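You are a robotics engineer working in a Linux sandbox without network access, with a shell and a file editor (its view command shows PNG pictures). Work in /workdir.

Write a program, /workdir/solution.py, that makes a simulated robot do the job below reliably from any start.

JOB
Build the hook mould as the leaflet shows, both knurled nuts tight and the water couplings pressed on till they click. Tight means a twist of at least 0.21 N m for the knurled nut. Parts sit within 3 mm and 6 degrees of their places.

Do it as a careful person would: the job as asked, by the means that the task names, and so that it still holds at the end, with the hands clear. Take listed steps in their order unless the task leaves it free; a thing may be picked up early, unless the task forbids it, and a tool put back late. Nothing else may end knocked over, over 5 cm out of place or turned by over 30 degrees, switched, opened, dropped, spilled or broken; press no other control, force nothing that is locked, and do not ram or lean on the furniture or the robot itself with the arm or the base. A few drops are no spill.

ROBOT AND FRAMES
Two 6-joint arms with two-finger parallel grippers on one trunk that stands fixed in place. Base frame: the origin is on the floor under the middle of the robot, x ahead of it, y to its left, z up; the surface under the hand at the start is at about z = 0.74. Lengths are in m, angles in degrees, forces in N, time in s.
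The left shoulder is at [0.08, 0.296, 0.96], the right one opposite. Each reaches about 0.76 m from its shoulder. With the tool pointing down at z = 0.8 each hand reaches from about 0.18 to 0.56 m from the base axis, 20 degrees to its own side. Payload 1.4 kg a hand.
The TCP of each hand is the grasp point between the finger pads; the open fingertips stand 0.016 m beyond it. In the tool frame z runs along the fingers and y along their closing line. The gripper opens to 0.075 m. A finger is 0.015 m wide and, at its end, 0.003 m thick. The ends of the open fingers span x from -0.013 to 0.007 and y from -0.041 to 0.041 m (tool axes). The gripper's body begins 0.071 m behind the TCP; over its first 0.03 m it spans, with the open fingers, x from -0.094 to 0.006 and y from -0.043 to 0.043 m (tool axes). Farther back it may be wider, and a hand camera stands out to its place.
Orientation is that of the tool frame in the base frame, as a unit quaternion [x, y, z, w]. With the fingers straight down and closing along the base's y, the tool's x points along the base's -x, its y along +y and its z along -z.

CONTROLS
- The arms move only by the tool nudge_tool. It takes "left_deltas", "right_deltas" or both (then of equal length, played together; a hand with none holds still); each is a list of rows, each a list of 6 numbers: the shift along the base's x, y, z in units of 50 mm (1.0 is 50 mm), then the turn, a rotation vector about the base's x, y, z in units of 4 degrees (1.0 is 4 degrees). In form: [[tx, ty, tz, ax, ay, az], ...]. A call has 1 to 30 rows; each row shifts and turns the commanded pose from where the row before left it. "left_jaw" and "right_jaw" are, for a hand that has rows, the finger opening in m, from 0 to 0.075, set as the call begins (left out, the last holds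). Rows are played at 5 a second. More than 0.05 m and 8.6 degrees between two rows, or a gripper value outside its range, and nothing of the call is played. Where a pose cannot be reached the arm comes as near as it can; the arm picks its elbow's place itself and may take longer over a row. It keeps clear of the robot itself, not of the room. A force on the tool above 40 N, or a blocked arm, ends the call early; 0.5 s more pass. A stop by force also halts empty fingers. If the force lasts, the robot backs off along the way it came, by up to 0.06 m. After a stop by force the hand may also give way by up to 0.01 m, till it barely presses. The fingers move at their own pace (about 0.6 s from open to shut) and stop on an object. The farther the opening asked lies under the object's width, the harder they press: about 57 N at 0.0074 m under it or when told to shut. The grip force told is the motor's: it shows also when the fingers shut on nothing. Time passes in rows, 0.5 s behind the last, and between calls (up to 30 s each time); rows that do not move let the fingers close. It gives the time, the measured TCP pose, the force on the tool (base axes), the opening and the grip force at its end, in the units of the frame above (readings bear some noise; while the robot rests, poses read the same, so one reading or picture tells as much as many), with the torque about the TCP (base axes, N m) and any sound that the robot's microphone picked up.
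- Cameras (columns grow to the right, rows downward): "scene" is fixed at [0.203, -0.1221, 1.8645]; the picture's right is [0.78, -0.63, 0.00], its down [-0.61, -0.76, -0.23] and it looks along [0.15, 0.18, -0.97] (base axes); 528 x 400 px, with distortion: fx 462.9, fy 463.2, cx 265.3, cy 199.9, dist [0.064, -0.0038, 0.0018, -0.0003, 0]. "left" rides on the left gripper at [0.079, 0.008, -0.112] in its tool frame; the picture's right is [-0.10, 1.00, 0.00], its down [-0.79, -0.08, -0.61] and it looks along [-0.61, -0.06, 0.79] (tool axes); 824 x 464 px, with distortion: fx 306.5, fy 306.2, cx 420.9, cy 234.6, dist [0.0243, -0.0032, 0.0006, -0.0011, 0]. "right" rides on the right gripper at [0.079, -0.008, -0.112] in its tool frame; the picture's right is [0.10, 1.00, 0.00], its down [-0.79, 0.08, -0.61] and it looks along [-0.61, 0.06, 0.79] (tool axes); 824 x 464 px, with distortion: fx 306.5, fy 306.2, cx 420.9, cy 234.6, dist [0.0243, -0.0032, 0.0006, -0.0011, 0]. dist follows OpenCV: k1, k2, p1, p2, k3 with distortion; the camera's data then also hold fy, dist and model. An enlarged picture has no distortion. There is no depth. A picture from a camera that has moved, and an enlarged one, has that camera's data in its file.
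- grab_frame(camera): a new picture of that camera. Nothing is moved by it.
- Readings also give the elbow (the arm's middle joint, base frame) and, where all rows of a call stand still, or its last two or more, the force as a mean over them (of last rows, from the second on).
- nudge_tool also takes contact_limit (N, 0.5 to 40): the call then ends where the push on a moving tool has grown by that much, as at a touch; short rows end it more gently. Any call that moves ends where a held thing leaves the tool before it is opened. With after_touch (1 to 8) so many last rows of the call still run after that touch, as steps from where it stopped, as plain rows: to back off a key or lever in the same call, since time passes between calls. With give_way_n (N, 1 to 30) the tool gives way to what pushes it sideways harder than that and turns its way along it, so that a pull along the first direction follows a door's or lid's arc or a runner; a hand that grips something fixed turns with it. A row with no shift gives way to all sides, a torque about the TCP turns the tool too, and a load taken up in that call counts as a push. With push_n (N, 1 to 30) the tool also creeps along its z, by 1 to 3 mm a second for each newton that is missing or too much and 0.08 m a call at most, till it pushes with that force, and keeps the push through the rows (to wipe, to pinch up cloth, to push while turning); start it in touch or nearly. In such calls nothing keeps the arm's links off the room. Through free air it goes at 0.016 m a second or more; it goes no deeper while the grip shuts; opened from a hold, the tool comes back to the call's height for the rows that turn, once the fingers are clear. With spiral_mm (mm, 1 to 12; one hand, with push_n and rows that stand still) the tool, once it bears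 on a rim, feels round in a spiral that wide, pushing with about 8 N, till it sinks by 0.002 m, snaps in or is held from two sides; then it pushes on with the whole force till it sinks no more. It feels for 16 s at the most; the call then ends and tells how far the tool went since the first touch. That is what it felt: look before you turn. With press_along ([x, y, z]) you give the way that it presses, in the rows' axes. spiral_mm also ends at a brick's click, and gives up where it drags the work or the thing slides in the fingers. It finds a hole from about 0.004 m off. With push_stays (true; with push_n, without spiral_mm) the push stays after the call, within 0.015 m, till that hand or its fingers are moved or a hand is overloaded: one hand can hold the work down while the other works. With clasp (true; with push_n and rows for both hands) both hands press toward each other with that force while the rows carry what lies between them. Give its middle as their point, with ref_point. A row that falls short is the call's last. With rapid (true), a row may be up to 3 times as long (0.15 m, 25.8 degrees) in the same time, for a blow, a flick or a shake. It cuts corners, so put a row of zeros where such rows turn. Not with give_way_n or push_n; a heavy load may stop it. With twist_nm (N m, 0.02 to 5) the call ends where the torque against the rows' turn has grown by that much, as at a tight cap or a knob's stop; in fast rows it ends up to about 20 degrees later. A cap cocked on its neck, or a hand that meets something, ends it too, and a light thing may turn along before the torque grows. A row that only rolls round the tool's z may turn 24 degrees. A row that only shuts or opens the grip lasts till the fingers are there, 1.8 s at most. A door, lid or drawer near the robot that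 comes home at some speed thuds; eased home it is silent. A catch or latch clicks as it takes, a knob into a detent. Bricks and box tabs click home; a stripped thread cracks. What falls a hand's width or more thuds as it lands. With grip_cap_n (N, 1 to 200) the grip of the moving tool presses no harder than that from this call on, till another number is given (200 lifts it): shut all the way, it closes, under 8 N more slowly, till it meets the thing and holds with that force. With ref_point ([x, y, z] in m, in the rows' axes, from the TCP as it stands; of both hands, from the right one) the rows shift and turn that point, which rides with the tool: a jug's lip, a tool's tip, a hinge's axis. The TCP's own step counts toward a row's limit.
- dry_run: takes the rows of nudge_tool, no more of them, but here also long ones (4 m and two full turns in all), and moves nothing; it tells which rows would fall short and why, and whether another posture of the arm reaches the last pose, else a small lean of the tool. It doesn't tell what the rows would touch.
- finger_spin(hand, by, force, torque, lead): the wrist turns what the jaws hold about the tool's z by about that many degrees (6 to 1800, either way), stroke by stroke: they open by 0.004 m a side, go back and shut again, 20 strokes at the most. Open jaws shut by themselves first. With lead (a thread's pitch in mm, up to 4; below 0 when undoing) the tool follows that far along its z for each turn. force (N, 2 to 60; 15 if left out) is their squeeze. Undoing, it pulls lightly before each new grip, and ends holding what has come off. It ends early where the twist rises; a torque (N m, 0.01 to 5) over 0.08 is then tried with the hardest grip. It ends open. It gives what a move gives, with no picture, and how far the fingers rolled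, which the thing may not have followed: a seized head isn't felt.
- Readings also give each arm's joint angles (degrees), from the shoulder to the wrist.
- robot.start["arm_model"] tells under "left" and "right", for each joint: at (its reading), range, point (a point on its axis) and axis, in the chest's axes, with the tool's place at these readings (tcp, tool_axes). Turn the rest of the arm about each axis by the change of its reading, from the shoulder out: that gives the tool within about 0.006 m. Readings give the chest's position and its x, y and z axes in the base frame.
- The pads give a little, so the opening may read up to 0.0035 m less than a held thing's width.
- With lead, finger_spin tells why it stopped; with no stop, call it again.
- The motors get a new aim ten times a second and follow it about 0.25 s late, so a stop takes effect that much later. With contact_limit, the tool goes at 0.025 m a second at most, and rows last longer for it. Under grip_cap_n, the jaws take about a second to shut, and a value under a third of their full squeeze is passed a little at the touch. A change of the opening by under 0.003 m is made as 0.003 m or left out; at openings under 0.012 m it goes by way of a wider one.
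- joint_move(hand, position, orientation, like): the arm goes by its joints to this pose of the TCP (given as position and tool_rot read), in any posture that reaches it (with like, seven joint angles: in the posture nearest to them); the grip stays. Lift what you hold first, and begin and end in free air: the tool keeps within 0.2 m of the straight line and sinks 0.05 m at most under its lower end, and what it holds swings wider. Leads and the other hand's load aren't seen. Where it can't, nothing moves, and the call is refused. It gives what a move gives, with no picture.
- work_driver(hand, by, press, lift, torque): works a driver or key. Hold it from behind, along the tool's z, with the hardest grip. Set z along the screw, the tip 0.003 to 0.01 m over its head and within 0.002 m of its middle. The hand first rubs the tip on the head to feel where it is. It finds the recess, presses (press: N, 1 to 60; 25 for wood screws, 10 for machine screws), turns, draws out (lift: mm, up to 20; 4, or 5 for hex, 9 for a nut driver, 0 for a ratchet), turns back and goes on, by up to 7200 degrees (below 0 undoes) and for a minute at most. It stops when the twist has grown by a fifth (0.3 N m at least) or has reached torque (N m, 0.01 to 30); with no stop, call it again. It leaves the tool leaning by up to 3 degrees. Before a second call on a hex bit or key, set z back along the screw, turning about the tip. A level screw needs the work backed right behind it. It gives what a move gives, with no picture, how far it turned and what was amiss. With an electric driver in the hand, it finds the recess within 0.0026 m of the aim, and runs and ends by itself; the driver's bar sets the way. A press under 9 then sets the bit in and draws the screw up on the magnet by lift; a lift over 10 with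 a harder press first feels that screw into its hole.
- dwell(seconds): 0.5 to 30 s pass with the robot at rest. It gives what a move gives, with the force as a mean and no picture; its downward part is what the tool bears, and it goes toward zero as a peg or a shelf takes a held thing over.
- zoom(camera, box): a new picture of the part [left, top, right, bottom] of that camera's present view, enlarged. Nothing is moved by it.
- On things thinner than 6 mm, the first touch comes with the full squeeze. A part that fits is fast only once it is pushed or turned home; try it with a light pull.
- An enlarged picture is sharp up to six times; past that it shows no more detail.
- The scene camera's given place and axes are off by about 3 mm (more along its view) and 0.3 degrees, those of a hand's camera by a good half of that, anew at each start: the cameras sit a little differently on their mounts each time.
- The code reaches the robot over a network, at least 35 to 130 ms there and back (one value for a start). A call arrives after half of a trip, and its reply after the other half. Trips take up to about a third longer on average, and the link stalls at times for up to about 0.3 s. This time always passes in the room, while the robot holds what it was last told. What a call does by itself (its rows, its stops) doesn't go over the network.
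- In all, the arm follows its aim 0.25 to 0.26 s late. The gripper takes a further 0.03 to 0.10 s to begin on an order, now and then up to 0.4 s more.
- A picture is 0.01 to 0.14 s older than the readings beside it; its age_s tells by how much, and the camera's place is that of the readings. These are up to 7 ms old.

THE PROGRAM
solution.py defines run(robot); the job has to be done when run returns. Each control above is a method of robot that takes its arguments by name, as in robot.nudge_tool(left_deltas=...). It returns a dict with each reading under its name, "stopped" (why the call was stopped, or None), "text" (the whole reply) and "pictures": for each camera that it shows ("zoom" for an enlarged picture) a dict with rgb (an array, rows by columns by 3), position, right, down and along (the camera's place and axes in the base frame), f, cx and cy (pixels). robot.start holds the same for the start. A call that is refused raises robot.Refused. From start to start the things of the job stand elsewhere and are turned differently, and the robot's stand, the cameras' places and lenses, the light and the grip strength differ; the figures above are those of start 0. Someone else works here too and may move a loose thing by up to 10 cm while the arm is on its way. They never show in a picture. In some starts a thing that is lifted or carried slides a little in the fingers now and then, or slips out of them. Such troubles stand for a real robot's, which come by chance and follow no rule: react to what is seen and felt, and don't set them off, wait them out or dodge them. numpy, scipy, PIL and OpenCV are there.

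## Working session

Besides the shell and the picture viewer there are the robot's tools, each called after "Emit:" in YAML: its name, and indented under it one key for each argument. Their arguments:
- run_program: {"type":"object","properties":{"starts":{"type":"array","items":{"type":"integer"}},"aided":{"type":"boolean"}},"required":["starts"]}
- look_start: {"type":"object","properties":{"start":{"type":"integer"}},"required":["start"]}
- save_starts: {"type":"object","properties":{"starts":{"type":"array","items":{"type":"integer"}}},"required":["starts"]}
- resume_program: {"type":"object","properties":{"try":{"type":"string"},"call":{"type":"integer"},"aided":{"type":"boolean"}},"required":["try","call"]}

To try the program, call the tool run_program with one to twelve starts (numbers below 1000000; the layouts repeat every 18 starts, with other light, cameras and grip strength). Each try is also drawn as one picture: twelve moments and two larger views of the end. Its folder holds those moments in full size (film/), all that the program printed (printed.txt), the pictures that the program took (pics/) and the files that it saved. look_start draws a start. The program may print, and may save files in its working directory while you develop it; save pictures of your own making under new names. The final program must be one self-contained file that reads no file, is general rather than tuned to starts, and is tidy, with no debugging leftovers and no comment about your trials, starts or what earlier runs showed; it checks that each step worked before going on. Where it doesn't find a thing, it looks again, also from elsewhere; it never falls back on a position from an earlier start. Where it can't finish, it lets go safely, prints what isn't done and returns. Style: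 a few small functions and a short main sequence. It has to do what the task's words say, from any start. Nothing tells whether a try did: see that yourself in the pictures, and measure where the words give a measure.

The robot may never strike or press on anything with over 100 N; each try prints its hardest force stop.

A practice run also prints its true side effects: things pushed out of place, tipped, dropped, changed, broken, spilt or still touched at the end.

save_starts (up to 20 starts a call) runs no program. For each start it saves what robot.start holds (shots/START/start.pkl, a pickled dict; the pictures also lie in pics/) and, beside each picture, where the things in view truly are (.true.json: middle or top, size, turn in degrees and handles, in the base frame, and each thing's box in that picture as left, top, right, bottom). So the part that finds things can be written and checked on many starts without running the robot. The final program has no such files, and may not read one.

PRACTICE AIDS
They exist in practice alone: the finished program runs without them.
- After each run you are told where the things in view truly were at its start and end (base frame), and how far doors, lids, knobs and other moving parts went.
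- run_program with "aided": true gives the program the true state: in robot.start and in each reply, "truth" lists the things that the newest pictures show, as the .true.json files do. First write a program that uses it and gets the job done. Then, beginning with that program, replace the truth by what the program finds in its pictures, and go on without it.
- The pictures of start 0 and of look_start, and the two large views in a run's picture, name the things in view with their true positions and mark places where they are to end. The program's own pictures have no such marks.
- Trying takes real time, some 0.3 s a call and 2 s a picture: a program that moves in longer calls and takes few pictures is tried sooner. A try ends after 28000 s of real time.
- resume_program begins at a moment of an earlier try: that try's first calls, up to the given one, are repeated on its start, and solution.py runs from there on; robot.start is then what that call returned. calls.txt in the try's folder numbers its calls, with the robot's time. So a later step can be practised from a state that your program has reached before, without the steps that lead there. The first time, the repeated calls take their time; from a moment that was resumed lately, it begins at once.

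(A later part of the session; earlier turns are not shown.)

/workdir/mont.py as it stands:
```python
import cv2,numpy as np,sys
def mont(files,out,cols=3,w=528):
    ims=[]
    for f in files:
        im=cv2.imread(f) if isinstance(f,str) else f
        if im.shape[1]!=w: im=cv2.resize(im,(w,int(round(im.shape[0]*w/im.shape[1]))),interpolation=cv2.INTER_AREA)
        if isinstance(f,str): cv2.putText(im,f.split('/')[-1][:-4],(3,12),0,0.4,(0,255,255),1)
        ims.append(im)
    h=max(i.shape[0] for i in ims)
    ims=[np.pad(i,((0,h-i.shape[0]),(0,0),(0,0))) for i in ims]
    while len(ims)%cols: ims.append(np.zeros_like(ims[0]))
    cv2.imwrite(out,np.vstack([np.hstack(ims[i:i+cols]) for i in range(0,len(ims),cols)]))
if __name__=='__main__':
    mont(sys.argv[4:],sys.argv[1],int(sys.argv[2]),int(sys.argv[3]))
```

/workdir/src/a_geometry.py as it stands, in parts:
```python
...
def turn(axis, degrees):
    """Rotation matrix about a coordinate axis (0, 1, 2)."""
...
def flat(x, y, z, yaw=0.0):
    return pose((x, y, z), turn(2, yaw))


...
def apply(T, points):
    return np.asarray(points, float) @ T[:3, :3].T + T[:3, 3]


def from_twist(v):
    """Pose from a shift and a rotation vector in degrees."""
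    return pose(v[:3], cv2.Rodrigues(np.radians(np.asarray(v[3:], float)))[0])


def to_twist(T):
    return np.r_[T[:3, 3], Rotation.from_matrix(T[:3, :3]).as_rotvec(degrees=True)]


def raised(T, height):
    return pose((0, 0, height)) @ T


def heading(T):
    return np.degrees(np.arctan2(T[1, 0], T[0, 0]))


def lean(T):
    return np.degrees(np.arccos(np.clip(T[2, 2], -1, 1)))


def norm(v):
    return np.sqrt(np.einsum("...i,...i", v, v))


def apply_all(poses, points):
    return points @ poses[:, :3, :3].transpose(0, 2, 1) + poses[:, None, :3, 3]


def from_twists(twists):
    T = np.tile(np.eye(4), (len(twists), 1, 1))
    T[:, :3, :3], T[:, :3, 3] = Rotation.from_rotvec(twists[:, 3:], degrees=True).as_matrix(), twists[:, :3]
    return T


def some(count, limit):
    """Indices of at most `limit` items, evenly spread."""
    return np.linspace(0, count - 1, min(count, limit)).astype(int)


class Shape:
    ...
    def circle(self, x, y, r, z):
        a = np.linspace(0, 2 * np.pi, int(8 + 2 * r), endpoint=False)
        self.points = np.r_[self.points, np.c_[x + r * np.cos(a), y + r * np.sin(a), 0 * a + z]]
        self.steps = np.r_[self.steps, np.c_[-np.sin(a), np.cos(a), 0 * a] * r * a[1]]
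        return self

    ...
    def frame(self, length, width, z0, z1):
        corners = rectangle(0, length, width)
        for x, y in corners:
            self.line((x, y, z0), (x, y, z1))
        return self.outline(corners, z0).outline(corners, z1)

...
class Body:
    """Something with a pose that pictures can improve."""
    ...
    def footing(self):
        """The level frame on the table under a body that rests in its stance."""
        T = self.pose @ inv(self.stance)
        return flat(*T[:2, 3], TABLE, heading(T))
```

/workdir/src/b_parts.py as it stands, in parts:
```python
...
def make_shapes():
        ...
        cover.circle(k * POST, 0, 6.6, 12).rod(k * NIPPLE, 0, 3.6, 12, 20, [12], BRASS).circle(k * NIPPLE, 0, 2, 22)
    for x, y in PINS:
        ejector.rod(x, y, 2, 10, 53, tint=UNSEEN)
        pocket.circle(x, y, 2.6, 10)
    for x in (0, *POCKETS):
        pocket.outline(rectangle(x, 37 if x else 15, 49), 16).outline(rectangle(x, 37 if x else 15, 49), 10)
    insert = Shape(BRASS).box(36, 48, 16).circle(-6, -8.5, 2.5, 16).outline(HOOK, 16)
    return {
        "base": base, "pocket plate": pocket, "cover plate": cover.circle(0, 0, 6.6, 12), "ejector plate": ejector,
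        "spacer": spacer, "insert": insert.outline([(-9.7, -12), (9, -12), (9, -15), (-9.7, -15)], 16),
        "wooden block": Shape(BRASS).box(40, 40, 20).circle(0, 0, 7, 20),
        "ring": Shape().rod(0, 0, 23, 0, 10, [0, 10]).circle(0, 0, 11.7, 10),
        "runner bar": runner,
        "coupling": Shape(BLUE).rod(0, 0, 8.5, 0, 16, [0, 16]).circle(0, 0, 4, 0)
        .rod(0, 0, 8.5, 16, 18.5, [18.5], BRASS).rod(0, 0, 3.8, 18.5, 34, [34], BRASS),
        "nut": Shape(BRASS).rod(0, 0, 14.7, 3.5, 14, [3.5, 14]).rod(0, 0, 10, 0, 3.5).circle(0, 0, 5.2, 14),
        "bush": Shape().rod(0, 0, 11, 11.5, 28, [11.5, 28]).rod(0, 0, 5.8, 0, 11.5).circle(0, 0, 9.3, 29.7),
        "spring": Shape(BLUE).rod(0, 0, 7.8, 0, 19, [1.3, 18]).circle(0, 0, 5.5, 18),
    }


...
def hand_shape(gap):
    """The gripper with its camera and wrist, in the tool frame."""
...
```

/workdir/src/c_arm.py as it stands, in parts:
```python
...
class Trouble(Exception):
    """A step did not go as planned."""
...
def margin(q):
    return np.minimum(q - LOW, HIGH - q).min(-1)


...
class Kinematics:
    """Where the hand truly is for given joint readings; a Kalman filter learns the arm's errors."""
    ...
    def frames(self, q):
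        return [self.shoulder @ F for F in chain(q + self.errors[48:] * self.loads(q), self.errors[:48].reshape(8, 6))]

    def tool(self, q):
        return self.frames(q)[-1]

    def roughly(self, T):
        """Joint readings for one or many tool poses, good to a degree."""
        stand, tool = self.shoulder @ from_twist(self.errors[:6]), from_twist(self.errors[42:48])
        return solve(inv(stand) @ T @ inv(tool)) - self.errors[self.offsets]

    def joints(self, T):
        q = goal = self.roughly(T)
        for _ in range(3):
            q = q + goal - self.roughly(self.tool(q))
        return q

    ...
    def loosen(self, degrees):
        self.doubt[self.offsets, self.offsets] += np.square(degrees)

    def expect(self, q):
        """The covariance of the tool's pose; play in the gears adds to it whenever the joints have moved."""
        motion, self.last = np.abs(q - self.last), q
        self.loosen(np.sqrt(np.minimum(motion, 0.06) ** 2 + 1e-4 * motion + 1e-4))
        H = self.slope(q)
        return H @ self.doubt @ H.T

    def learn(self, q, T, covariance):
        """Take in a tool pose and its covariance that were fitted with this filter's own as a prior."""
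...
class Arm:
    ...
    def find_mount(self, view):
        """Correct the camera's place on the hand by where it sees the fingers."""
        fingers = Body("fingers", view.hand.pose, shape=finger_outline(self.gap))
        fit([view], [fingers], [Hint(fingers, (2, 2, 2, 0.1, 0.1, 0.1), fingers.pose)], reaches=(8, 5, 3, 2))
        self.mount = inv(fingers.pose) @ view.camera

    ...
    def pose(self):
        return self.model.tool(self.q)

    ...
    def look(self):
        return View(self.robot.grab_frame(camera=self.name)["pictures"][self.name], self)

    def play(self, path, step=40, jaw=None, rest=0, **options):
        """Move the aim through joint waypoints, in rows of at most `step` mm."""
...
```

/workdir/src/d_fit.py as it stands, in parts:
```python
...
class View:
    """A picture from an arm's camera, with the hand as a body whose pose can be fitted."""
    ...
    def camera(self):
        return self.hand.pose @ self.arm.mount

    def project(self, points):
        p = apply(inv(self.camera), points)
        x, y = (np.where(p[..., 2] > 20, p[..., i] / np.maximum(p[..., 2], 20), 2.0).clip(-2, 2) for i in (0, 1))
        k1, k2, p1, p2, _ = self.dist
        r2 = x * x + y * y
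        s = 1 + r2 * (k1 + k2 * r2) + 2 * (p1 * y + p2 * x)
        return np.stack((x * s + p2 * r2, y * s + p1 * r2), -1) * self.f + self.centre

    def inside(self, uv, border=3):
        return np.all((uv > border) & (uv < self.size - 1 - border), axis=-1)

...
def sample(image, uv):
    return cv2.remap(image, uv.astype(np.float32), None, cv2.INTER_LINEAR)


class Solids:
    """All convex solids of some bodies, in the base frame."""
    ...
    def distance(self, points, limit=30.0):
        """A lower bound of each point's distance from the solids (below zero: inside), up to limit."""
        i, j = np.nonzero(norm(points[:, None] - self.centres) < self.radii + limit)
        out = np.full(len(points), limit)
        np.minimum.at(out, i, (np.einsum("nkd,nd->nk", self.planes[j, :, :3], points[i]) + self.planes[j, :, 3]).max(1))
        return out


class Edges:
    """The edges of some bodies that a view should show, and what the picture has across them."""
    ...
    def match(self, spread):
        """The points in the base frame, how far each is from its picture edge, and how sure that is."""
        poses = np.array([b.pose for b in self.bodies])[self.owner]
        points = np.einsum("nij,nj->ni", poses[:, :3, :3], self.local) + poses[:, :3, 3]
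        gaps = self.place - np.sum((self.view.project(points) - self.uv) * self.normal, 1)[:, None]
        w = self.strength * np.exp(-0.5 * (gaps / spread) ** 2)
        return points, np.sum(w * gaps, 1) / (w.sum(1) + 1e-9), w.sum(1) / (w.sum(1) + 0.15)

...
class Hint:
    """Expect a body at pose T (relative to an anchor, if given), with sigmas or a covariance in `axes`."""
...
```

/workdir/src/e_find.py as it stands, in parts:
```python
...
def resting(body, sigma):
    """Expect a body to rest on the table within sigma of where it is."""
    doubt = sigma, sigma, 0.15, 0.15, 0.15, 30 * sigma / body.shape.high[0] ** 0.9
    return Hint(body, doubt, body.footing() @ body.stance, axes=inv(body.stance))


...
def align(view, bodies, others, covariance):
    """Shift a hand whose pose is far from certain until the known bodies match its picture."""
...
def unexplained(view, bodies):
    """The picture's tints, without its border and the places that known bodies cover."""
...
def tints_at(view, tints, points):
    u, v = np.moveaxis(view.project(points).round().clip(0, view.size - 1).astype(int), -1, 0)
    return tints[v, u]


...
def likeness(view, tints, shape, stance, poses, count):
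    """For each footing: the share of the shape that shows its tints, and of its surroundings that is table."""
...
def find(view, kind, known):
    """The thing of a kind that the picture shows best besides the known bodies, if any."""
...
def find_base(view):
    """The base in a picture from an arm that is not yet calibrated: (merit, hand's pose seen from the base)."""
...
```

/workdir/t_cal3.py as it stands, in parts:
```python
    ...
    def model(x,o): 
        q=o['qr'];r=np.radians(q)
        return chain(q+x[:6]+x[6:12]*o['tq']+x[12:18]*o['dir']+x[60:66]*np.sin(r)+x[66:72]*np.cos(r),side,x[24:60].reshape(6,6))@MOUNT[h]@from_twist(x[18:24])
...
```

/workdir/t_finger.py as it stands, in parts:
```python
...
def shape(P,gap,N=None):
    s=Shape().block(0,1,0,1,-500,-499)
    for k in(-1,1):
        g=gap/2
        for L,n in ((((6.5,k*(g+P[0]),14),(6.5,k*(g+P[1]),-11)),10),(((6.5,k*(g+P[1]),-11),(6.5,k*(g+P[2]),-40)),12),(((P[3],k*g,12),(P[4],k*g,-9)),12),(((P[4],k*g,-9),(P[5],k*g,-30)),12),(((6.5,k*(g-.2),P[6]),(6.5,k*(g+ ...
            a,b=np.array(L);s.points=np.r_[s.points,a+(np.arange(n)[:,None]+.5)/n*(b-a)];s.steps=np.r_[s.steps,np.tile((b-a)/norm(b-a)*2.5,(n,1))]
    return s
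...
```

```bash
cd /workdir; cat > src/f_world.py <<'E'
class World:
    """What the robot believes: the base, the loose things on the table and the parts built in."""

    def __init__(self, arms):
        self.arms, self.base, self.loose, self.built = arms, None, [], {}
        self.table = np.zeros(GRID.shape[:2], np.uint8)

    def bodies(self):
        return [self.base, *self.built, *self.loose]

    def missing(self, kind):
        held = [arm.held for arm in self.arms if arm.held]
        return COUNTS[kind] - sum(b.kind == kind for b in self.bodies() + held)

    def cloud(self, without=None):
        """Points on all obstacles. Far places where no table was seen count as the leaflet's slope."""
        unknown = cv2.morphologyEx(np.uint8(GRID[..., 0] > 540) * (1 - self.table), cv2.MORPH_OPEN, np.ones((9, 9)))
        depth = 5 * cv2.distanceTransform(unknown, cv2.DIST_L2, 3)[::2, ::2]
        slope = (GRID[::2, ::2] + depth[..., None] * (0, 0, 1.7))[(depth > 0) & (depth < 130)]
        return np.vstack([slope] + [apply(b.pose, b.shape.skin) for b in self.bodies() if b is not without])

    def calibrate(self, views):
        """Learn a fresh arm's errors from its views of the base, and find the things in them."""
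        best = 0, None, None
        for view in views:
            best = max(best, (*find_base(view), view), key=lambda b: b[0])
            if best[0] > 50:
                break
        merit, seen_from_base, view = best
        if merit < 25:
            return False
        if self.base is None:
            T = view.hand.pose @ inv(seen_from_base)
            self.base = Body("base", flat(*T[:2, 3], TABLE, heading(T)))
        options = [self.base.pose @ flat(0, 0, 0, a) @ seen_from_base for a in (0, 180)]
        self.update(view, min(options, key=lambda T: norm(to_twist(inv(T) @ view.hand.pose))))
        self.search(view)
        done, rest = [view], [v for v in views if v is not view]
        while rest:
            view = min(rest, key=lambda v: min(norm(v.q - d.q) for d in done))
            rest.remove(view)
            if self.update(view):
                self.search(view)
                done.append(view)
        return True

    def update(self, view, start=None, hints=()):
        """Fit the hand, what it holds and everything it sees. Tells whether the picture bears that out."""
        arm, hand = view.arm, view.hand
        hand.pose, prior = arm.model.tool(view.q), arm.model.expect(view.q)
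        hints, held = [Hint(hand, prior, hand.pose), *hints], [arm.held] if arm.held else []
        if start is not None:
            hand.pose = start
        elif np.trace(prior[:3, :3]) > 6 and not held:
            align(view, self.bodies(), [hand], prior)
        for body in held:
            body.pose = hand.pose @ arm.grip
            hints.append(Hint(body, body.sigma * np.array([1, 0.5, 1, 0.6, 1, 0.6]), arm.grip, hand, inv(arm.grip) @ PAD))
        bodies = [b for b in self.bodies() if view.inside(view.project(b.pose[:3, 3]), -150) or b is self.base] + held
        before = {b: b.pose for b in bodies}
        hints += [resting(b, b.sigma) for b in bodies if b in self.loose]
        hints += [self.built[b].hint(b) for b in bodies if b in self.built]
        result = fit([view], bodies, hints, [hand], reaches=(7, 4, 2))
        share = sum(result.share[b] * result.seen[b] for b in bodies) / (sum(result.seen.values()) + 20)
        for body in bodies:
            body.share = result.share[body] if result.seen[body] > min(0.12 * len(body.shape.points), 12) else None
            if share < 0.45 or result.share[body] < 0.45:
                body.pose = before[body]
            elif body in self.loose:
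                body.pose = body.footing() @ body.stance
                body.sigma = 0.6 + np.trace(result.covariance[body][:3, :3] / 2) ** 0.5
        SEEN(self, view, bodies, result, share)  #D
        if share < 0.45:
            return False
        arm.model.learn(view.q, hand.pose, result.covariance[hand])
        self.chart(view)
        return True

    def chart(self, view):
        """Mark where the view shows the bare table or a known thing on it."""
        tints = unexplained(view, [view.hand])
        near = norm(GRID - view.camera[:3, 3]) < 2.5 * (view.camera[2, 3] - TABLE)
        bare = np.uint8(near & (tints_at(view, tints, GRID) == BARE))
        self.table |= cv2.morphologyEx(bare, cv2.MORPH_OPEN, np.ones((5, 5)))
        for body in [self.base, *self.loose]:
            cells = (apply(body.pose, np.vstack(body.shape.corners))[:, :2] - GRID[0, 0, :2]) / 5
            outline = cv2.convexHull(cells.round().astype(np.int32))
            cv2.polylines(cv2.fillConvexPoly(self.table, outline, 1), [outline], True, 1, 5)

    def search(self, view, least=0.6):
        """Look again for the things that fit badly, forget those that are gone, and look for the missing."""
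        for body in [b for b in self.loose if b.share is not None and b.share < least]:
            self.loose.remove(body)
            known = [*self.bodies(), view.hand]
            colour, _ = likeness(view, unexplained(view, known), body.shape, body.stance, body.footing()[None], 100)
            if colour > 0.45:
                better = find(view, body.kind, known)
                near = better and norm(better.pose[:3, 3] - body.pose[:3, 3]) < 60
                self.loose.append(better if better and better.share > body.share + (0.03 if near else 0.25) else body)
        for kind in SHAPES:
            while self.missing(kind) > 0 and (body := find(view, kind, [*self.bodies(), view.hand])):
                self.loose.append(body)
        for body in self.loose:
            body.share = None


class Seat:
    """Where a part belongs on an anchor, and how far above that it first meets a post, pin or rim."""

    def __init__(self, kind, anchor, place, entry):
        self.kind, self.anchor, self.place, self.entry = kind, anchor, place, entry

    def poses(self):
        return [self.anchor.pose @ self.place @ flat(0, 0, 0, a) for a in range(0, 360, TURNS[self.kind] or 15)]

    def nearest(self, T):
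        """The one of the seat's equivalent poses that is most like T."""
        place, period = self.anchor.pose @ self.place, TURNS[self.kind] or 1e-3
        return place @ flat(0, 0, 0, round(heading(inv(place) @ T) / period) * period)

    def hint(self, body, sigma=0.4):
        doubt = sigma * np.array([1, 1, 0.5, *[25 / body.shape.high[0]] * 2, 50 / body.shape.high[0]])
        return Hint(body, doubt, inv(self.anchor.pose) @ self.nearest(body.pose), self.anchor)


E
cat > src/g_plan.py <<'E'
# ---------------------------------------------------------------- planning

PAD = pose((1, 0, 10))
HOVER = 55
ANY, ALONG, ACROSS = range(0, 180, 15), [90], [0]
PINCHES = {  # place along the part, height of the fingertips, directions of the closing line, width, cost
    "spacer": [(0, 14, ALONG, 30, 0), (0, 14, ACROSS, 56, 0.3)],
    "ejector plate": [(0, 2.5, ACROSS, 50, 0), (0, 20, [69.7], 53, 2)],
    "pocket plate": [(0, 3, ACROSS, 56, 0), (0, 11.3, ALONG, 21, 3)],
    "cover plate": [(0, 2.5, ACROSS, 56, 0), (NIPPLE, 13.5, ANY, 7.2, 4), (-NIPPLE, 13.5, ANY, 7.2, 4)],
    "insert": [(0, 7, ACROSS, 48, 0), (0, 7, ALONG, 36, 0.5)],
    "runner bar": [(0, 7, ACROSS, 48, 0), (0, 7, ALONG, 14, 0.5)],
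    "spring": [(0, 7, ANY, 15.6, 0)],
    "nut": [(0, 3.5, ANY, 29.4, 0)],
    "bush": [(0, 15, ANY, 22, 0)],
    "ring": [(0, 2.5, ANY, 46, 0)],
    "coupling": [(0, 5, ANY, 17, 0)],
}
BULK = np.array([c for corners in hand_shape(60).corners for c in corners if c[2] < -30])


def pinches(kind, stance):
    return PINCHES[kind] if lean(stance) < 1 else [(0, 2, ACROSS, 17, 0)]


class Grasps:
    """The ways to take a part that rests in a stance, as poses of the hand in the part's frame."""

    def __init__(self, kind, stance):
        rows = []
        for x, tip, directions, width, cost in pinches(kind, stance):
            for tilt in (-40, -30, -20, -10, 0, 10, 20, 30, 40, 50):
                height, R = tip + 6 * np.abs(turn(1, tilt)[2]).sum(), turn(1, 180 - tilt)
                rows += [(inv(stance) @ flat(x, 0, height, a + flip) @ pose(R=R) @ inv(PAD), width, cost, x != 0)
                         for a in directions for flip in (0, 180)]
        self.pose, self.width, self.cost, self.drags = map(np.array, zip(*rows))


class Move:
    """Take a body by a grasp and bring it to a goal: its seat, or a stance on the table."""

    def __init__(self, cost, arm, body, grasps, index, goal, stance=None):
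        self.cost, self.arm, self.body, self.goal, self.stance = cost, arm, body, goal, stance
        self.grasp, self.width, self.drags = grasps.pose[index], grasps.width[index], grasps.drags[index]


def strain(arm, hands, rise):
    """How awkward poses of the hand are, also `rise` above; infinite where the arm cannot take them."""
    room = np.minimum(*(margin(arm.model.roughly(raised(hands, h))) for h in (0, rise)))
    cost = np.where(room > 5, 3 * (1 - room.clip(max=25) / 25) ** 2 + 5 * (1 + hands[..., 2, 2]), np.inf)
    possible = np.isfinite(cost)
    bulk = apply_all(hands[possible], np.r_[BULK, inv(TCP)[None, :3, 3]])
    shoulder = norm(bulk[..., :2] - arm.model.frames(arm.q)[0][:2, 3]).min(1)
    cost[possible] += np.where((bulk[..., 2].min(1) > TABLE + 6) & (shoulder > 90) & (bulk[:, -1, 0] > 225), 0, np.inf)
    return cost


def clearance(bodies, cloud, limit=12.0):
    solids = Solids(bodies)
    low, high = (solids.centres - solids.radii[:, None]).min(0), (solids.centres + solids.radii[:, None]).max(0)
    return solids.distance(cloud[np.all((cloud > low - limit) & (cloud < high + limit), 1)], limit).min(initial=limit)


class Planner:
    """Finds the best move for one body: straight to a seat, or by way of a free spot on the table."""

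    def __init__(self, world, body, goals, rise):
        self.world, self.body, self.goals, self.rise = world, body, np.array(goals), rise
        self.cloud, self.known = world.cloud(without=body), {}

    def crowding(self, place, grasp, width):
        hand = Body("hand", place @ grasp, shape=hand_shape(round(width + 8)))
        key = hand.pose.round(2).tobytes()
        if key not in self.known:
            room = clearance([hand], np.r_[self.cloud, apply(place, self.body.shape.skin)], 3.5)
            self.known[key] = (3.5 - room) ** 2 / 3 if room > 0.3 else np.inf
        return self.known[key]

    def costs(self, places, grasps, rise, careful=True):
        """The cost for each arm, place of the body and grasp."""
        cost = np.array([strain(arm, places[:, None] @ grasps.pose, rise) for arm in self.world.arms])
        for i, j in zip(*np.nonzero(np.isfinite(cost).any(0))) if careful else ():
            cost[:, i, j] += self.crowding(places[i], grasps.pose[j], grasps.width[j])
        return cost

    def seating(self, grasps):
        return self.costs(self.goals, grasps, self.rise) + np.where(grasps.drags, np.inf, 0)

    def spots(self, stance):
        """Poses of the body on free parts of the table near the base."""
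        free = self.world.table.copy()
        i, j = ((self.cloud[:, :2] - GRID[0, 0, :2]) / 5).round().clip(0, np.array(free.shape[::-1]) - 1).astype(int).T
        free[j, i] = 0
        room = 5 * cv2.distanceTransform(free, cv2.DIST_L2, 3)
        twists = RANDOM.uniform((260, -450, TABLE, 0, 0, 0), (560, 450, TABLE, 0, 0, 360), (6000, 6))
        spots = from_twists(twists) @ stance
        skin = self.body.shape.skin[some(len(self.body.shape.skin), 150)]
        cells = (apply_all(spots, skin)[..., :2] - GRID[0, 0, :2]) / 5
        return spots[sample(room, cells).min(1) > 16][:300]

    def best(self):
        body, arms = self.body, self.world.arms
        grasps = Grasps(body.kind, body.stance)
        take = self.costs(body.pose[None], grasps, HOVER) + grasps.cost
        total = take + self.seating(grasps)
        a, g, n = np.unravel_index(total.argmin(), total.shape)
        moves = [Move(total[a, g, n], arms[a], body, grasps, n, self.goals[g])]
        for stance in STANCES[body.kind] if moves[0].cost > 4 else ():
            moves += self.detours(grasps, take, stance)
        return min(moves, key=lambda move: move.cost)

    def detours(self, grasps, take, stance):
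        spots, then = self.spots(stance), Grasps(self.body.kind, stance)
        seating, moves = self.seating(then).min(1, keepdims=True) + then.cost, []
        away = norm(spots[:, :2, 3] - self.goals[0, :2, 3])
        second = np.minimum((self.costs(spots, then, HOVER, False) + seating).min((0, 2)), 40 + away / 50)
        shift = norm(spots[:, :2, 3] - self.body.pose[:2, 3])[:, None] * np.where(grasps.drags, 0.03, 0.002)
        total = (take + self.costs(spots, grasps, HOVER, False) + shift).min(0).min(1) + second
        for i in np.argsort(total)[:60]:
            if not np.isfinite(total[i]) or len(moves) == 3:
                break
            first = take + self.costs(spots[i:i + 1], grasps, HOVER) + shift[i]
            if not self.slides(spots[i]):
                first[..., grasps.drags] = np.inf
            rest = min((self.costs(spots[i:i + 1], then, HOVER) + seating).min(), 40 + away[i] / 50)
            a, _, n = np.unravel_index(first.argmin(), first.shape)
            if np.isfinite(first.min()):
                moves.append(Move(3 + first.min() + rest, self.world.arms[a], self.body, grasps, n, spots[i], stance))
        return moves

    def slides(self, goal):
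        """Is the way free to drag the body over the table to the goal?"""
        way = [Body(self.body.kind, T) for T in between(self.body.pose, goal, 12)]
        return abs(heading(inv(self.body.pose) @ goal)) < 60 and clearance(way[1:], self.cloud) > 5


def between(a, b, count):
    """Poses from a to b."""
    return a @ from_twists(np.linspace(0, 1, count + 1)[:, None] * to_twist(inv(a) @ b))


def route(world, arm, goal, gap):
    """Joint waypoints to the goal: the lowest way that keeps the hand and its load clear of everything."""
    cloud, ends = world.cloud(), (arm.pose, arm.model.tool(goal))

    def room(q):
        T = arm.model.tool(q)
        bodies = [Body("hand", T, shape=hand_shape(round(gap)))] + [Body(b.kind, T @ arm.grip) for b in [arm.held] if b]
        lowest = min(apply(b.pose, np.vstack(b.shape.corners))[:, 2].min() for b in bodies)
        return min(clearance(bodies, cloud, 18.0), lowest - TABLE)

    need, best = min(room(arm.q) - 1, room(goal) - 1, 15), (-np.inf, None)
    for level in min(T[2, 3] for T in ends) + np.array([0, 30, 60, 90, 120, 160, 220]):
        path = [arm.model.joints(raised(T, max(level - T[2, 3], 0))).clip(LOW + 2, HIGH - 2) for T in ends]
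        steps = int(np.abs(path[1] - path[0]) @ (9, 9, 8, 4.5, 3.5, 2) / 25) + 2
        least = min(room(q) - max(need, 15 * min(k, steps - 1 - k, 2) / 2) for k, q in enumerate(np.linspace(*path, steps)))
        best = max(best, (least, path + [goal]), key=lambda b: b[0])
        if least >= 0:
            break
    return best[1]


E
cat > src/h_work.py <<'E'
# ---------------------------------------------------------------- handling parts

def travel(world, arm, T, jaw=None):
    """Go to a pose (or to joint angles) round all obstacles, once the other arm is out of the way."""
    for other in world.arms:
        if other is not arm and norm(other.aim - parking(other)) > 1:
            other.play(route(world, other, parking(other), other.gap))
    if norm(arm.aim - arm.q) > 4:
        arm.aim = arm.q
    path = route(world, arm, arm.model.joints(T) if T.ndim == 2 else T, max(arm.gap, jaw or 0))
    arm.play([q + (arm.aim - arm.q) * bool(arm.held) for q in path], jaw=jaw)


def parking(arm):
    return np.array([30 * arm.side, -20, 75, 85, 0, 0.0])


def miss(arm, T):
    """How far the fingers, or the ends of what they hold, are off sideways, and how far too high."""
    span = min(arm.held.shape.high[:2].max(), 106) * (TURNS[arm.held.kind] > 0) if arm.held else 10
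    point = (arm.grip if arm.held else PAD)[:3, 3]
    shift = apply(arm.pose, point) - apply(T, point)
    return norm(shift[:2]) + span * np.radians(abs(heading(arm.pose @ inv(T)))), shift[2]


def settle(arm, T, tolerance, tries=7):
    """Work the soft arm onto a pose."""
    goal = arm.model.joints(T)
    for _ in range(tries):
        aside, above = miss(arm, T)
        if aside < tolerance and abs(above) < tolerance + 0.5:
            break
        arm.play([arm.aim + (goal - arm.q) * (1 if norm(goal - arm.q) > 1.5 else 0.8)], step=15)


def glance(world, arm):
    view = arm.look()
    view.good = world.update(view)
    return view


def survey(world, arm):
    views = []
    for x, y, yaw in ((250, 90, 0), (250, 370, 0), (380, 390, 0), (430, 420, -90), (430, 220, -90), (360, 110, 0)):
        arm.play([arm.model.joints(flat(x, y * arm.side, 980, yaw * arm.side) @ DOWN)], jaw=0)
        views.append(arm.look())
    arm.play([parking(arm)])
    return world.calibrate([views[i] for i in (5, 1, 2, 0, 4, 3)])


def pick(world, move):
    arm, body = move.arm, move.body
    planned, gap = body.pose, move.width + 11
    travel(world, arm, raised(planned @ move.grasp, HOVER), jaw=gap)
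    body.sigma = max(body.sigma, 2.5)
    view = glance(world, arm)
    if not view.good or (body.share or 0) < 0.55:
        world.search(view)
        raise Trouble(f"the {body.kind} is not where it was")
    for height, tolerance in ((18, 1.5), (0, 0.9)):
        if not TURNS[body.kind] and lean(body.stance) < 1:
            body.pose = pose(body.pose[:3, 3], planned[:3, :3])
        settle(arm, raised(body.pose @ move.grasp, height), tolerance)
        if height:
            glance(world, arm)
    arm.jaw(0, GRIP.get(body.kind, 200))
    if not move.width - 5 < arm.gap < move.width + 2.5:
        let_go(world, arm, gap, HOVER)
        raise Trouble(f"the fingers missed the {body.kind}")
    arm.model.loosen(0.1)
    body.sigma = 2
    view = arm.look()
    world.update(view, hints=[Hint(body, (9, 0.3, 9, 9, 9, 9), inv(move.grasp), view.hand, move.grasp @ PAD)])
    world.loose.remove(body)
    arm.held, arm.grip, body.sigma = body, inv(view.hand.pose) @ body.pose, 0.4
    arm.unloaded = arm.model.errors.copy(), arm.model.doubt.copy()
    arm.model.loosen(0.03 + body.shape.high[0] / 600)


def let_go(world, arm, gap, rise):
    """Open the fingers without a jerk and draw them straight up."""
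    arm.play([arm.q], step=15)
    if arm.held:
        arm.held, (arm.model.errors, arm.model.doubt) = None, arm.unloaded
    arm.jaw(gap)
    T = arm.pose
    arm.play([arm.model.joints(raised(T, h)).clip(LOW, HIGH) for h in np.linspace(0, rise, 5)[1:]], step=15)


def lower(arm, T, top, bottom, tolerance):
    """Let the held part down from `top` to `bottom` above its place. Gives the height at which it stays."""
    height = top
    while height > bottom:
        height = max(height - (3 if top - height < 8 else 8), bottom)
        arm.play([arm.aim + arm.model.joints(raised(T, height)) - arm.q], step=10)
        NOTE("   lower", height, miss(arm, T))  #D
        if miss(arm, T)[1] > height + 4:
            break
    return miss(arm, T)[1]


def wiggle(arm, T):
    """Rub the held part round on what stops it, ever wider, till it sinks."""
    start = miss(arm, T)[1]
    centre = arm.model.joints(raised(T, start - 6)) + arm.sag
    at = T @ arm.grip
    twist = min(2.0, 120 / arm.held.shape.high[:2].max()) * (TURNS[arm.held.kind] > 0)
    for radius in (2.5, 4, 5.5):
        swings = [flat(radius * np.cos(a), radius * np.sin(a), 0, twist * np.sin(2.5 * a)) for a in np.arange(1, 17) * np.pi / 4]
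        arm.play([centre + arm.model.roughly(at @ s @ inv(at) @ T) - arm.model.roughly(T) for s in swings] + [centre], step=15)
        NOTE("   wiggle", radius, miss(arm, T))  #D
        if miss(arm, T)[1] < start - 2.5:
            return True
    return False


def line_up(world, arm, target, height, tolerance):
    """Bring the held part over its place, by sight."""
    for above in (height + 8, height, height):
        settle(arm, raised(target() @ inv(arm.grip), above), tolerance + (above - height) / 8)
        view = glance(world, arm)
        if view.good and (arm.held.share or 0) > 0.45:
            arm.grip = inv(view.hand.pose) @ arm.held.pose
        NOTE("   lined", above, miss(arm, target() @ inv(arm.grip)))  #D
        if above == height and miss(arm, target() @ inv(arm.grip))[0] < tolerance:
            break
    settle(arm, raised(target() @ inv(arm.grip), height), tolerance)
    arm.sag = arm.aim - arm.q


def put_in(world, move, seat):
    arm, body = move.arm, move.body
    tolerance = PLAY.get(body.kind, 0.9)

    def target():
        return seat.nearest(move.goal)

    settle(arm, raised(arm.pose, 25), 3)
    side = target() @ inv(arm.grip) @ pose((0, 45 * (body.shape.high[0] > 50), 0))
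    travel(world, arm, raised(side, seat.entry + 18))
    glance(world, arm)
    for attempt in range(4):
        line_up(world, arm, target, seat.entry + 2.5, tolerance)
        T = target() @ inv(arm.grip)
        height = lower(arm, T, seat.entry + 2.5, -5, tolerance)
        while height > 2.5 and wiggle(arm, T):
            height = lower(arm, T, miss(arm, T)[1], -5, tolerance)
        arm.model.loosen(0.1)
        glance(world, arm)
        NOTE("   ended", height, to_twist(inv(target()) @ body.pose))  #D
        if height < 2.5:
            break
    else:
        raise Trouble(f"the {body.kind} does not go in")
    world.built[body] = seat
    let_go(world, arm, move.width + 7, 45)
    glance(world, arm)
    NOTE("   seated", body.share, to_twist(inv(target()) @ body.pose))  #D


def put_down(world, move):
    arm, body = move.arm, move.body
    T = move.goal @ inv(arm.grip)
    if move.drags:
        arm.play([arm.model.joints(P @ inv(arm.grip)) for P in between(body.pose, move.goal, 12)], step=10)
    else:
        settle(arm, raised(arm.pose, 25), 3)
        travel(world, arm, raised(T, 25))
        glance(world, arm)
        settle(arm, raised(T, 6), 2)
        lower(arm, T, 6, -4, 2)
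    body.pose, body.stance, body.sigma = arm.pose @ arm.grip, move.stance, 3
    body.pose = body.footing() @ body.stance
    world.loose.append(body)
    let_go(world, arm, move.width + 9, 45)
    glance(world, arm)


GRIP = {"spring": 20}
PLAY = {"insert": 0.5, "runner bar": 0.5, "bush": 0.6, "ring": 0.6}
STEPS = (  # part, the part that carries it, its places on that, height above them of the first touch
    ("spacer", "base", [flat(k * POST, 0, 14) for k in (-1, 1)], 84),
    ("ejector plate", "base", [flat(0, 0, 14)], 30),
    ("spring", "base", [flat(k * GUIDE, 0, 24) for k in (-1, 1)], 18),
    ("pocket plate", "base", [flat(0, 0, 44)], 54),
    ("insert", "pocket plate", [flat(x, 0, 10, 180 * (x < 0)) for x in POCKETS], 15),
    ("runner bar", "pocket plate", [flat(0, 0, 10)], 6),
    ("cover plate", "base", [flat(0, 0, 70)], 28),
    ("nut", "base", [flat(k * POST, 0, 82) for k in (-1, 1)], 16),
    ("bush", "cover plate", [flat(0, 0, 0.5)], 11.5),
    ("ring", "bush", [flat(0, 0, 11.5)], 18.5),
    ("coupling", "cover plate", [flat(k * NIPPLE, 0, 12) for k in (-1, 1)], 10),
)


def open_seats(world, kind, carrier, places, entry):
    anchor = next(b for b in world.bodies() if b.kind == carrier)
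    taken = [seat.place for seat in world.built.values()]
    return [Seat(kind, anchor, place, entry) for place in places if not any(place is t for t in taken)]


def choose(world, seats):
    goals = [T for seat in seats for T in seat.poses()]
    bodies = [b for b in world.loose if b.kind == seats[0].kind]
    move = min((Planner(world, b, goals, seats[0].entry + 20).best() for b in bodies), key=lambda m: m.cost)
    return move, min(seats, key=lambda s: norm((s.poses()[0] - move.goal)[:3, 3]))


def build(world, step):
    for _ in range(4 * len(step[2]) + 4):
        seats = open_seats(world, *step)
        if not seats:
            return True
        MARK(world, step[0])  #D
        try:
            move, seat = choose(world, seats)
            PLAN(world, move)  #D
            pick(world, move)
            put_in(world, move, seat) if move.stance is None else put_down(world, move)
        except Trouble as trouble:
            print(trouble)
            if any(arm.held for arm in world.arms): return False  #D
    return False


def run(robot):
    world = World([Arm(robot, name) for name in ("left", "right")])
    world.arms[1].play([parking(world.arms[1])], jaw=0)
    for arm in world.arms:
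        survey(world, arm)
    for step in STEPS:
        if not build(world, step):
            return
E
cat > vdev.py <<'E'
import os
os.environ['OMP_NUM_THREADS']=os.environ['OPENBLAS_NUM_THREADS']='1'
import sys,json,pickle,glob,time,copy
def FOUND(*a): pass
def SEEN(*a): pass
def CALL(*a): pass
def NOTE(*a): pass
def MARK(*a): pass
def PLAN(*a): pass
for _f in sorted(glob.glob('/workdir/src/*.py')): exec(compile(open(_f).read(),_f,'exec'))
from mont import mont
np.set_printoptions(precision=2,suppress=True,linewidth=200)
NAMES={'water coupling':'coupling','mould base':'base','spacer block':'spacer','return spring':'spring','ejector plate':'ejector plate','pocket plate':'pocket plate','cavity insert':'insert','runner bar':'runner bar','cover plate':'cover plate','sprue bush':'bush','locating ring':'ring','knurled nut':'nut'}
def truth(i):
    return [Body(NAMES[t['name']],flat(t['centre'][0]*1e3,t['centre'][1]*1e3,TABLE,t['yaw'])) for t in json.load(open(f'/workdir/shots/{i%18}/pics/000_scene.true.json'))['things']]
def load(f):
    p=json.load(open(f+'.json')); p={k:(np.array(v) if isinstance(v,list) else v) for k,v in p.items()}
    p['rgb']=cv2.imread(f+'.png')[...,::-1].copy(); return p
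def draw(view,bodies,others=(),s=2,box=None):
    im=cv2.resize(view.rgb[...,::-1],None,fx=s,fy=s,interpolation=cv2.INTER_CUBIC)
    e=Edges(view,bodies,Solids([*bodies,*others]))
    if len(e.uv):
        sure=e.search(2).match(0.8)[2]
        for u,k in zip(e.uv,sure): cv2.circle(im,tuple(np.round(((u+.5)*s-.5)*8).astype(int)),8 if s>1 else 5,(0,255,0) if k>0.5 else (255,0,255),-1,cv2.LINE_AA,3)
    if box is not None: im=im[box[1]*s:box[3]*s,box[0]*s:box[2]*s]
    return im
PAL=np.array([(120,90,60),(200,200,200),(0,200,255),(0,0,255),(255,0,0),(0,0,0)],np.uint8)
def survey_log(d):
    L=pickle.load(open(d+'/log.pkl','rb'));F=sorted(glob.glob(d+'/pics/*t.png'))[2:]
    for l,f in zip(L,F): l['pic']['rgb']=cv2.imread(f)[...,::-1].copy()
    return L
def fake_arm(name):
    a=Arm.__new__(Arm);a.name=name;a.side=1 if name=='left' else -1;a.model=Kinematics(a.side);a.mount=from_twist(MOUNTS[name]);a.held=a.grip=None;return a
def survey_views(d):
    arms={n:fake_arm(n) for n in ('left','right')};V=[]
    for a in arms.values():
        a.q=parking(a);a.gap=74.9;a.find_mount(View(load(d+'/pics/000_'+a.name),a))
    for l in survey_log(d):
        a=arms[l['hand']];a.q=l['q'];a.gap=l['gap'];V.append(View(l['pic'],a))
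    return arms,V
import io
class _P(pickle.Pickler):
    def persistent_id(self,o):
        if isinstance(o,Shape): return next((k for k,v in SHAPES.items() if v is o),'hand')
        if type(o).__name__ in('Counted','Robot'): return 'robot'
        if isinstance(o,dict) and 'stopped' in o: return 'reply'
        if isinstance(o,np.ndarray) and o.shape==(4,4):
            for i,s in enumerate(STEPS):
                for j,p in enumerate(s[2]):
                    if p is o: return f'place {i} {j}'
def save_world(w,f): _P(open(f,'wb')).dump(w)
def load_world(f,robot=None):
    u=pickle.Unpickler(open(f,'rb'))
    u.persistent_load=lambda k: robot if k=='robot' else (robot and robot.start) if k=='reply' else STEPS[int(k.split()[1])][2][int(k.split()[2])] if k.startswith('place') else SHAPES.get(k)
    return u.load()
E
cat > t_world.py <<'E'
from vdev import *
def compare(w,st):
    T=truth(st);G=min((T[0].pose@flat(0,0,0,a)@inv(w.base.pose) for a in (0,180)),key=lambda G:abs(heading(G)))
    out=[];used=set()
    for t in T[1:]:
        c=[(norm((G@b.pose-t.pose)[:3,3]),b) for b in w.loose if b.kind==t.kind]
        d,b=min(c,key=lambda c:c[0]) if c else (99,None)
        if d>10: out.append(f'MISS {t.kind}{t.pose[:2,3]}');continue
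        used.add(b);per={'insert':360}.get(t.kind,180);e=(heading(G@b.pose)-heading(t.pose)+per/2)%per-per/2
        if t.kind in('ring','nut','bush','spring'): e=0
        if d>5 or abs(e)>4: out.append(f'{t.kind} {d:.1f} {e:.0f}')
    return out+[f'[{b.kind} {(G@b.pose)[:2,3].round()}]' for b in w.loose if b not in used and b.kind not in('coupling','nut','wooden block')],G
if __name__=='__main__':
  for st in map(int,sys.argv[1:]):
    arms,V=survey_views(glob.glob(f'runs/01[23]_start{st}')[0]);w=World(list(arms.values()));t=time.time()
    for k in (0,6): 
        if not w.calibrate([V[k+i] for i in (5,1,2,0,4,3)]): print('FAIL')
    o,G=compare(w,st)
    print(st,round(time.time()-t),{k:w.missing(k) for k in SHAPES if w.missing(k)},*o)
    save_world(w,f'tmp/world{st%18}.pkl')
E
(python3 t_world.py 36 37 38 39 40 41 42 43 44 > tmp/a.txt 2>&1 &  python3 t_world.py 45 46 47 48 49 50 51 52 53 > tmp/b.txt 2>&1; wait; cat tmp/a.txt tmp/b.txt)
```

```text
36 10 {}
37 11 {}
38 14 {}
39 11 {}
FAIL
40 17 {'pocket plate': 1, 'coupling': 1} MISS pocket plate[618. 498.]
41 10 {'pocket plate': 1, 'cover plate': 1} MISS pocket plate[378. 475.] MISS cover plate[ 512. -303.]
42 15 {}
43 13 {}
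44 20 {}
45 22 {}
46 23 {}
FAIL
47 12 {'coupling': 1}
48 9 {}
49 9 {} spring 5.8 0 cover plate 5.3 -0 ring 5.1 0
50 13 {'coupling': 1}
51 12 {}
52 15 {}
53 11 {}
```

```bash
cd /workdir; cat > t_base.py <<'E'
from vdev import *
ims=[]
for st in map(int,sys.argv[1:]):
    arms,V=survey_views(glob.glob(f'runs/01[23]_start{st}')[0])
    print(st,[to_twist(inv(from_twist(MOUNTS[n]))@a.mount)[:3].round(1) for n,a in arms.items()])
    for k in (0,6):
        print([round(find_base(V[k+i])[0]) for i in (5,0,4)],[round(find_base(V[k+i])[0]) for i in (5,0,4)])
        ims+=[V[k+i].rgb[...,::-1] for i in (5,0,4)]
mont(ims,'tmp/z.png',3,520)
E
python3 t_base.py 40 47 41
```

```text
40 [array([-1.1,  1. ,  2.9]), array([ 0.1, -2.2, -0.2])]
[0, 0, 58] [0, 0, 58]
[44, 0, 0] [44, 25, 0]
47 [array([-0.6, -0.3, -2.6]), array([ 0.1, -0.4,  5.3])]
[72, 0, 0] [73, 0, 0]
[54, 0, 0] [54, 0, 0]
41 [array([0.6, 0.6, 5.1]), array([-0.3,  1.4,  0.5])]
[66, 50, 0] [66, 50, 0]
[71, 41, 0] [71, 40, 0]
```

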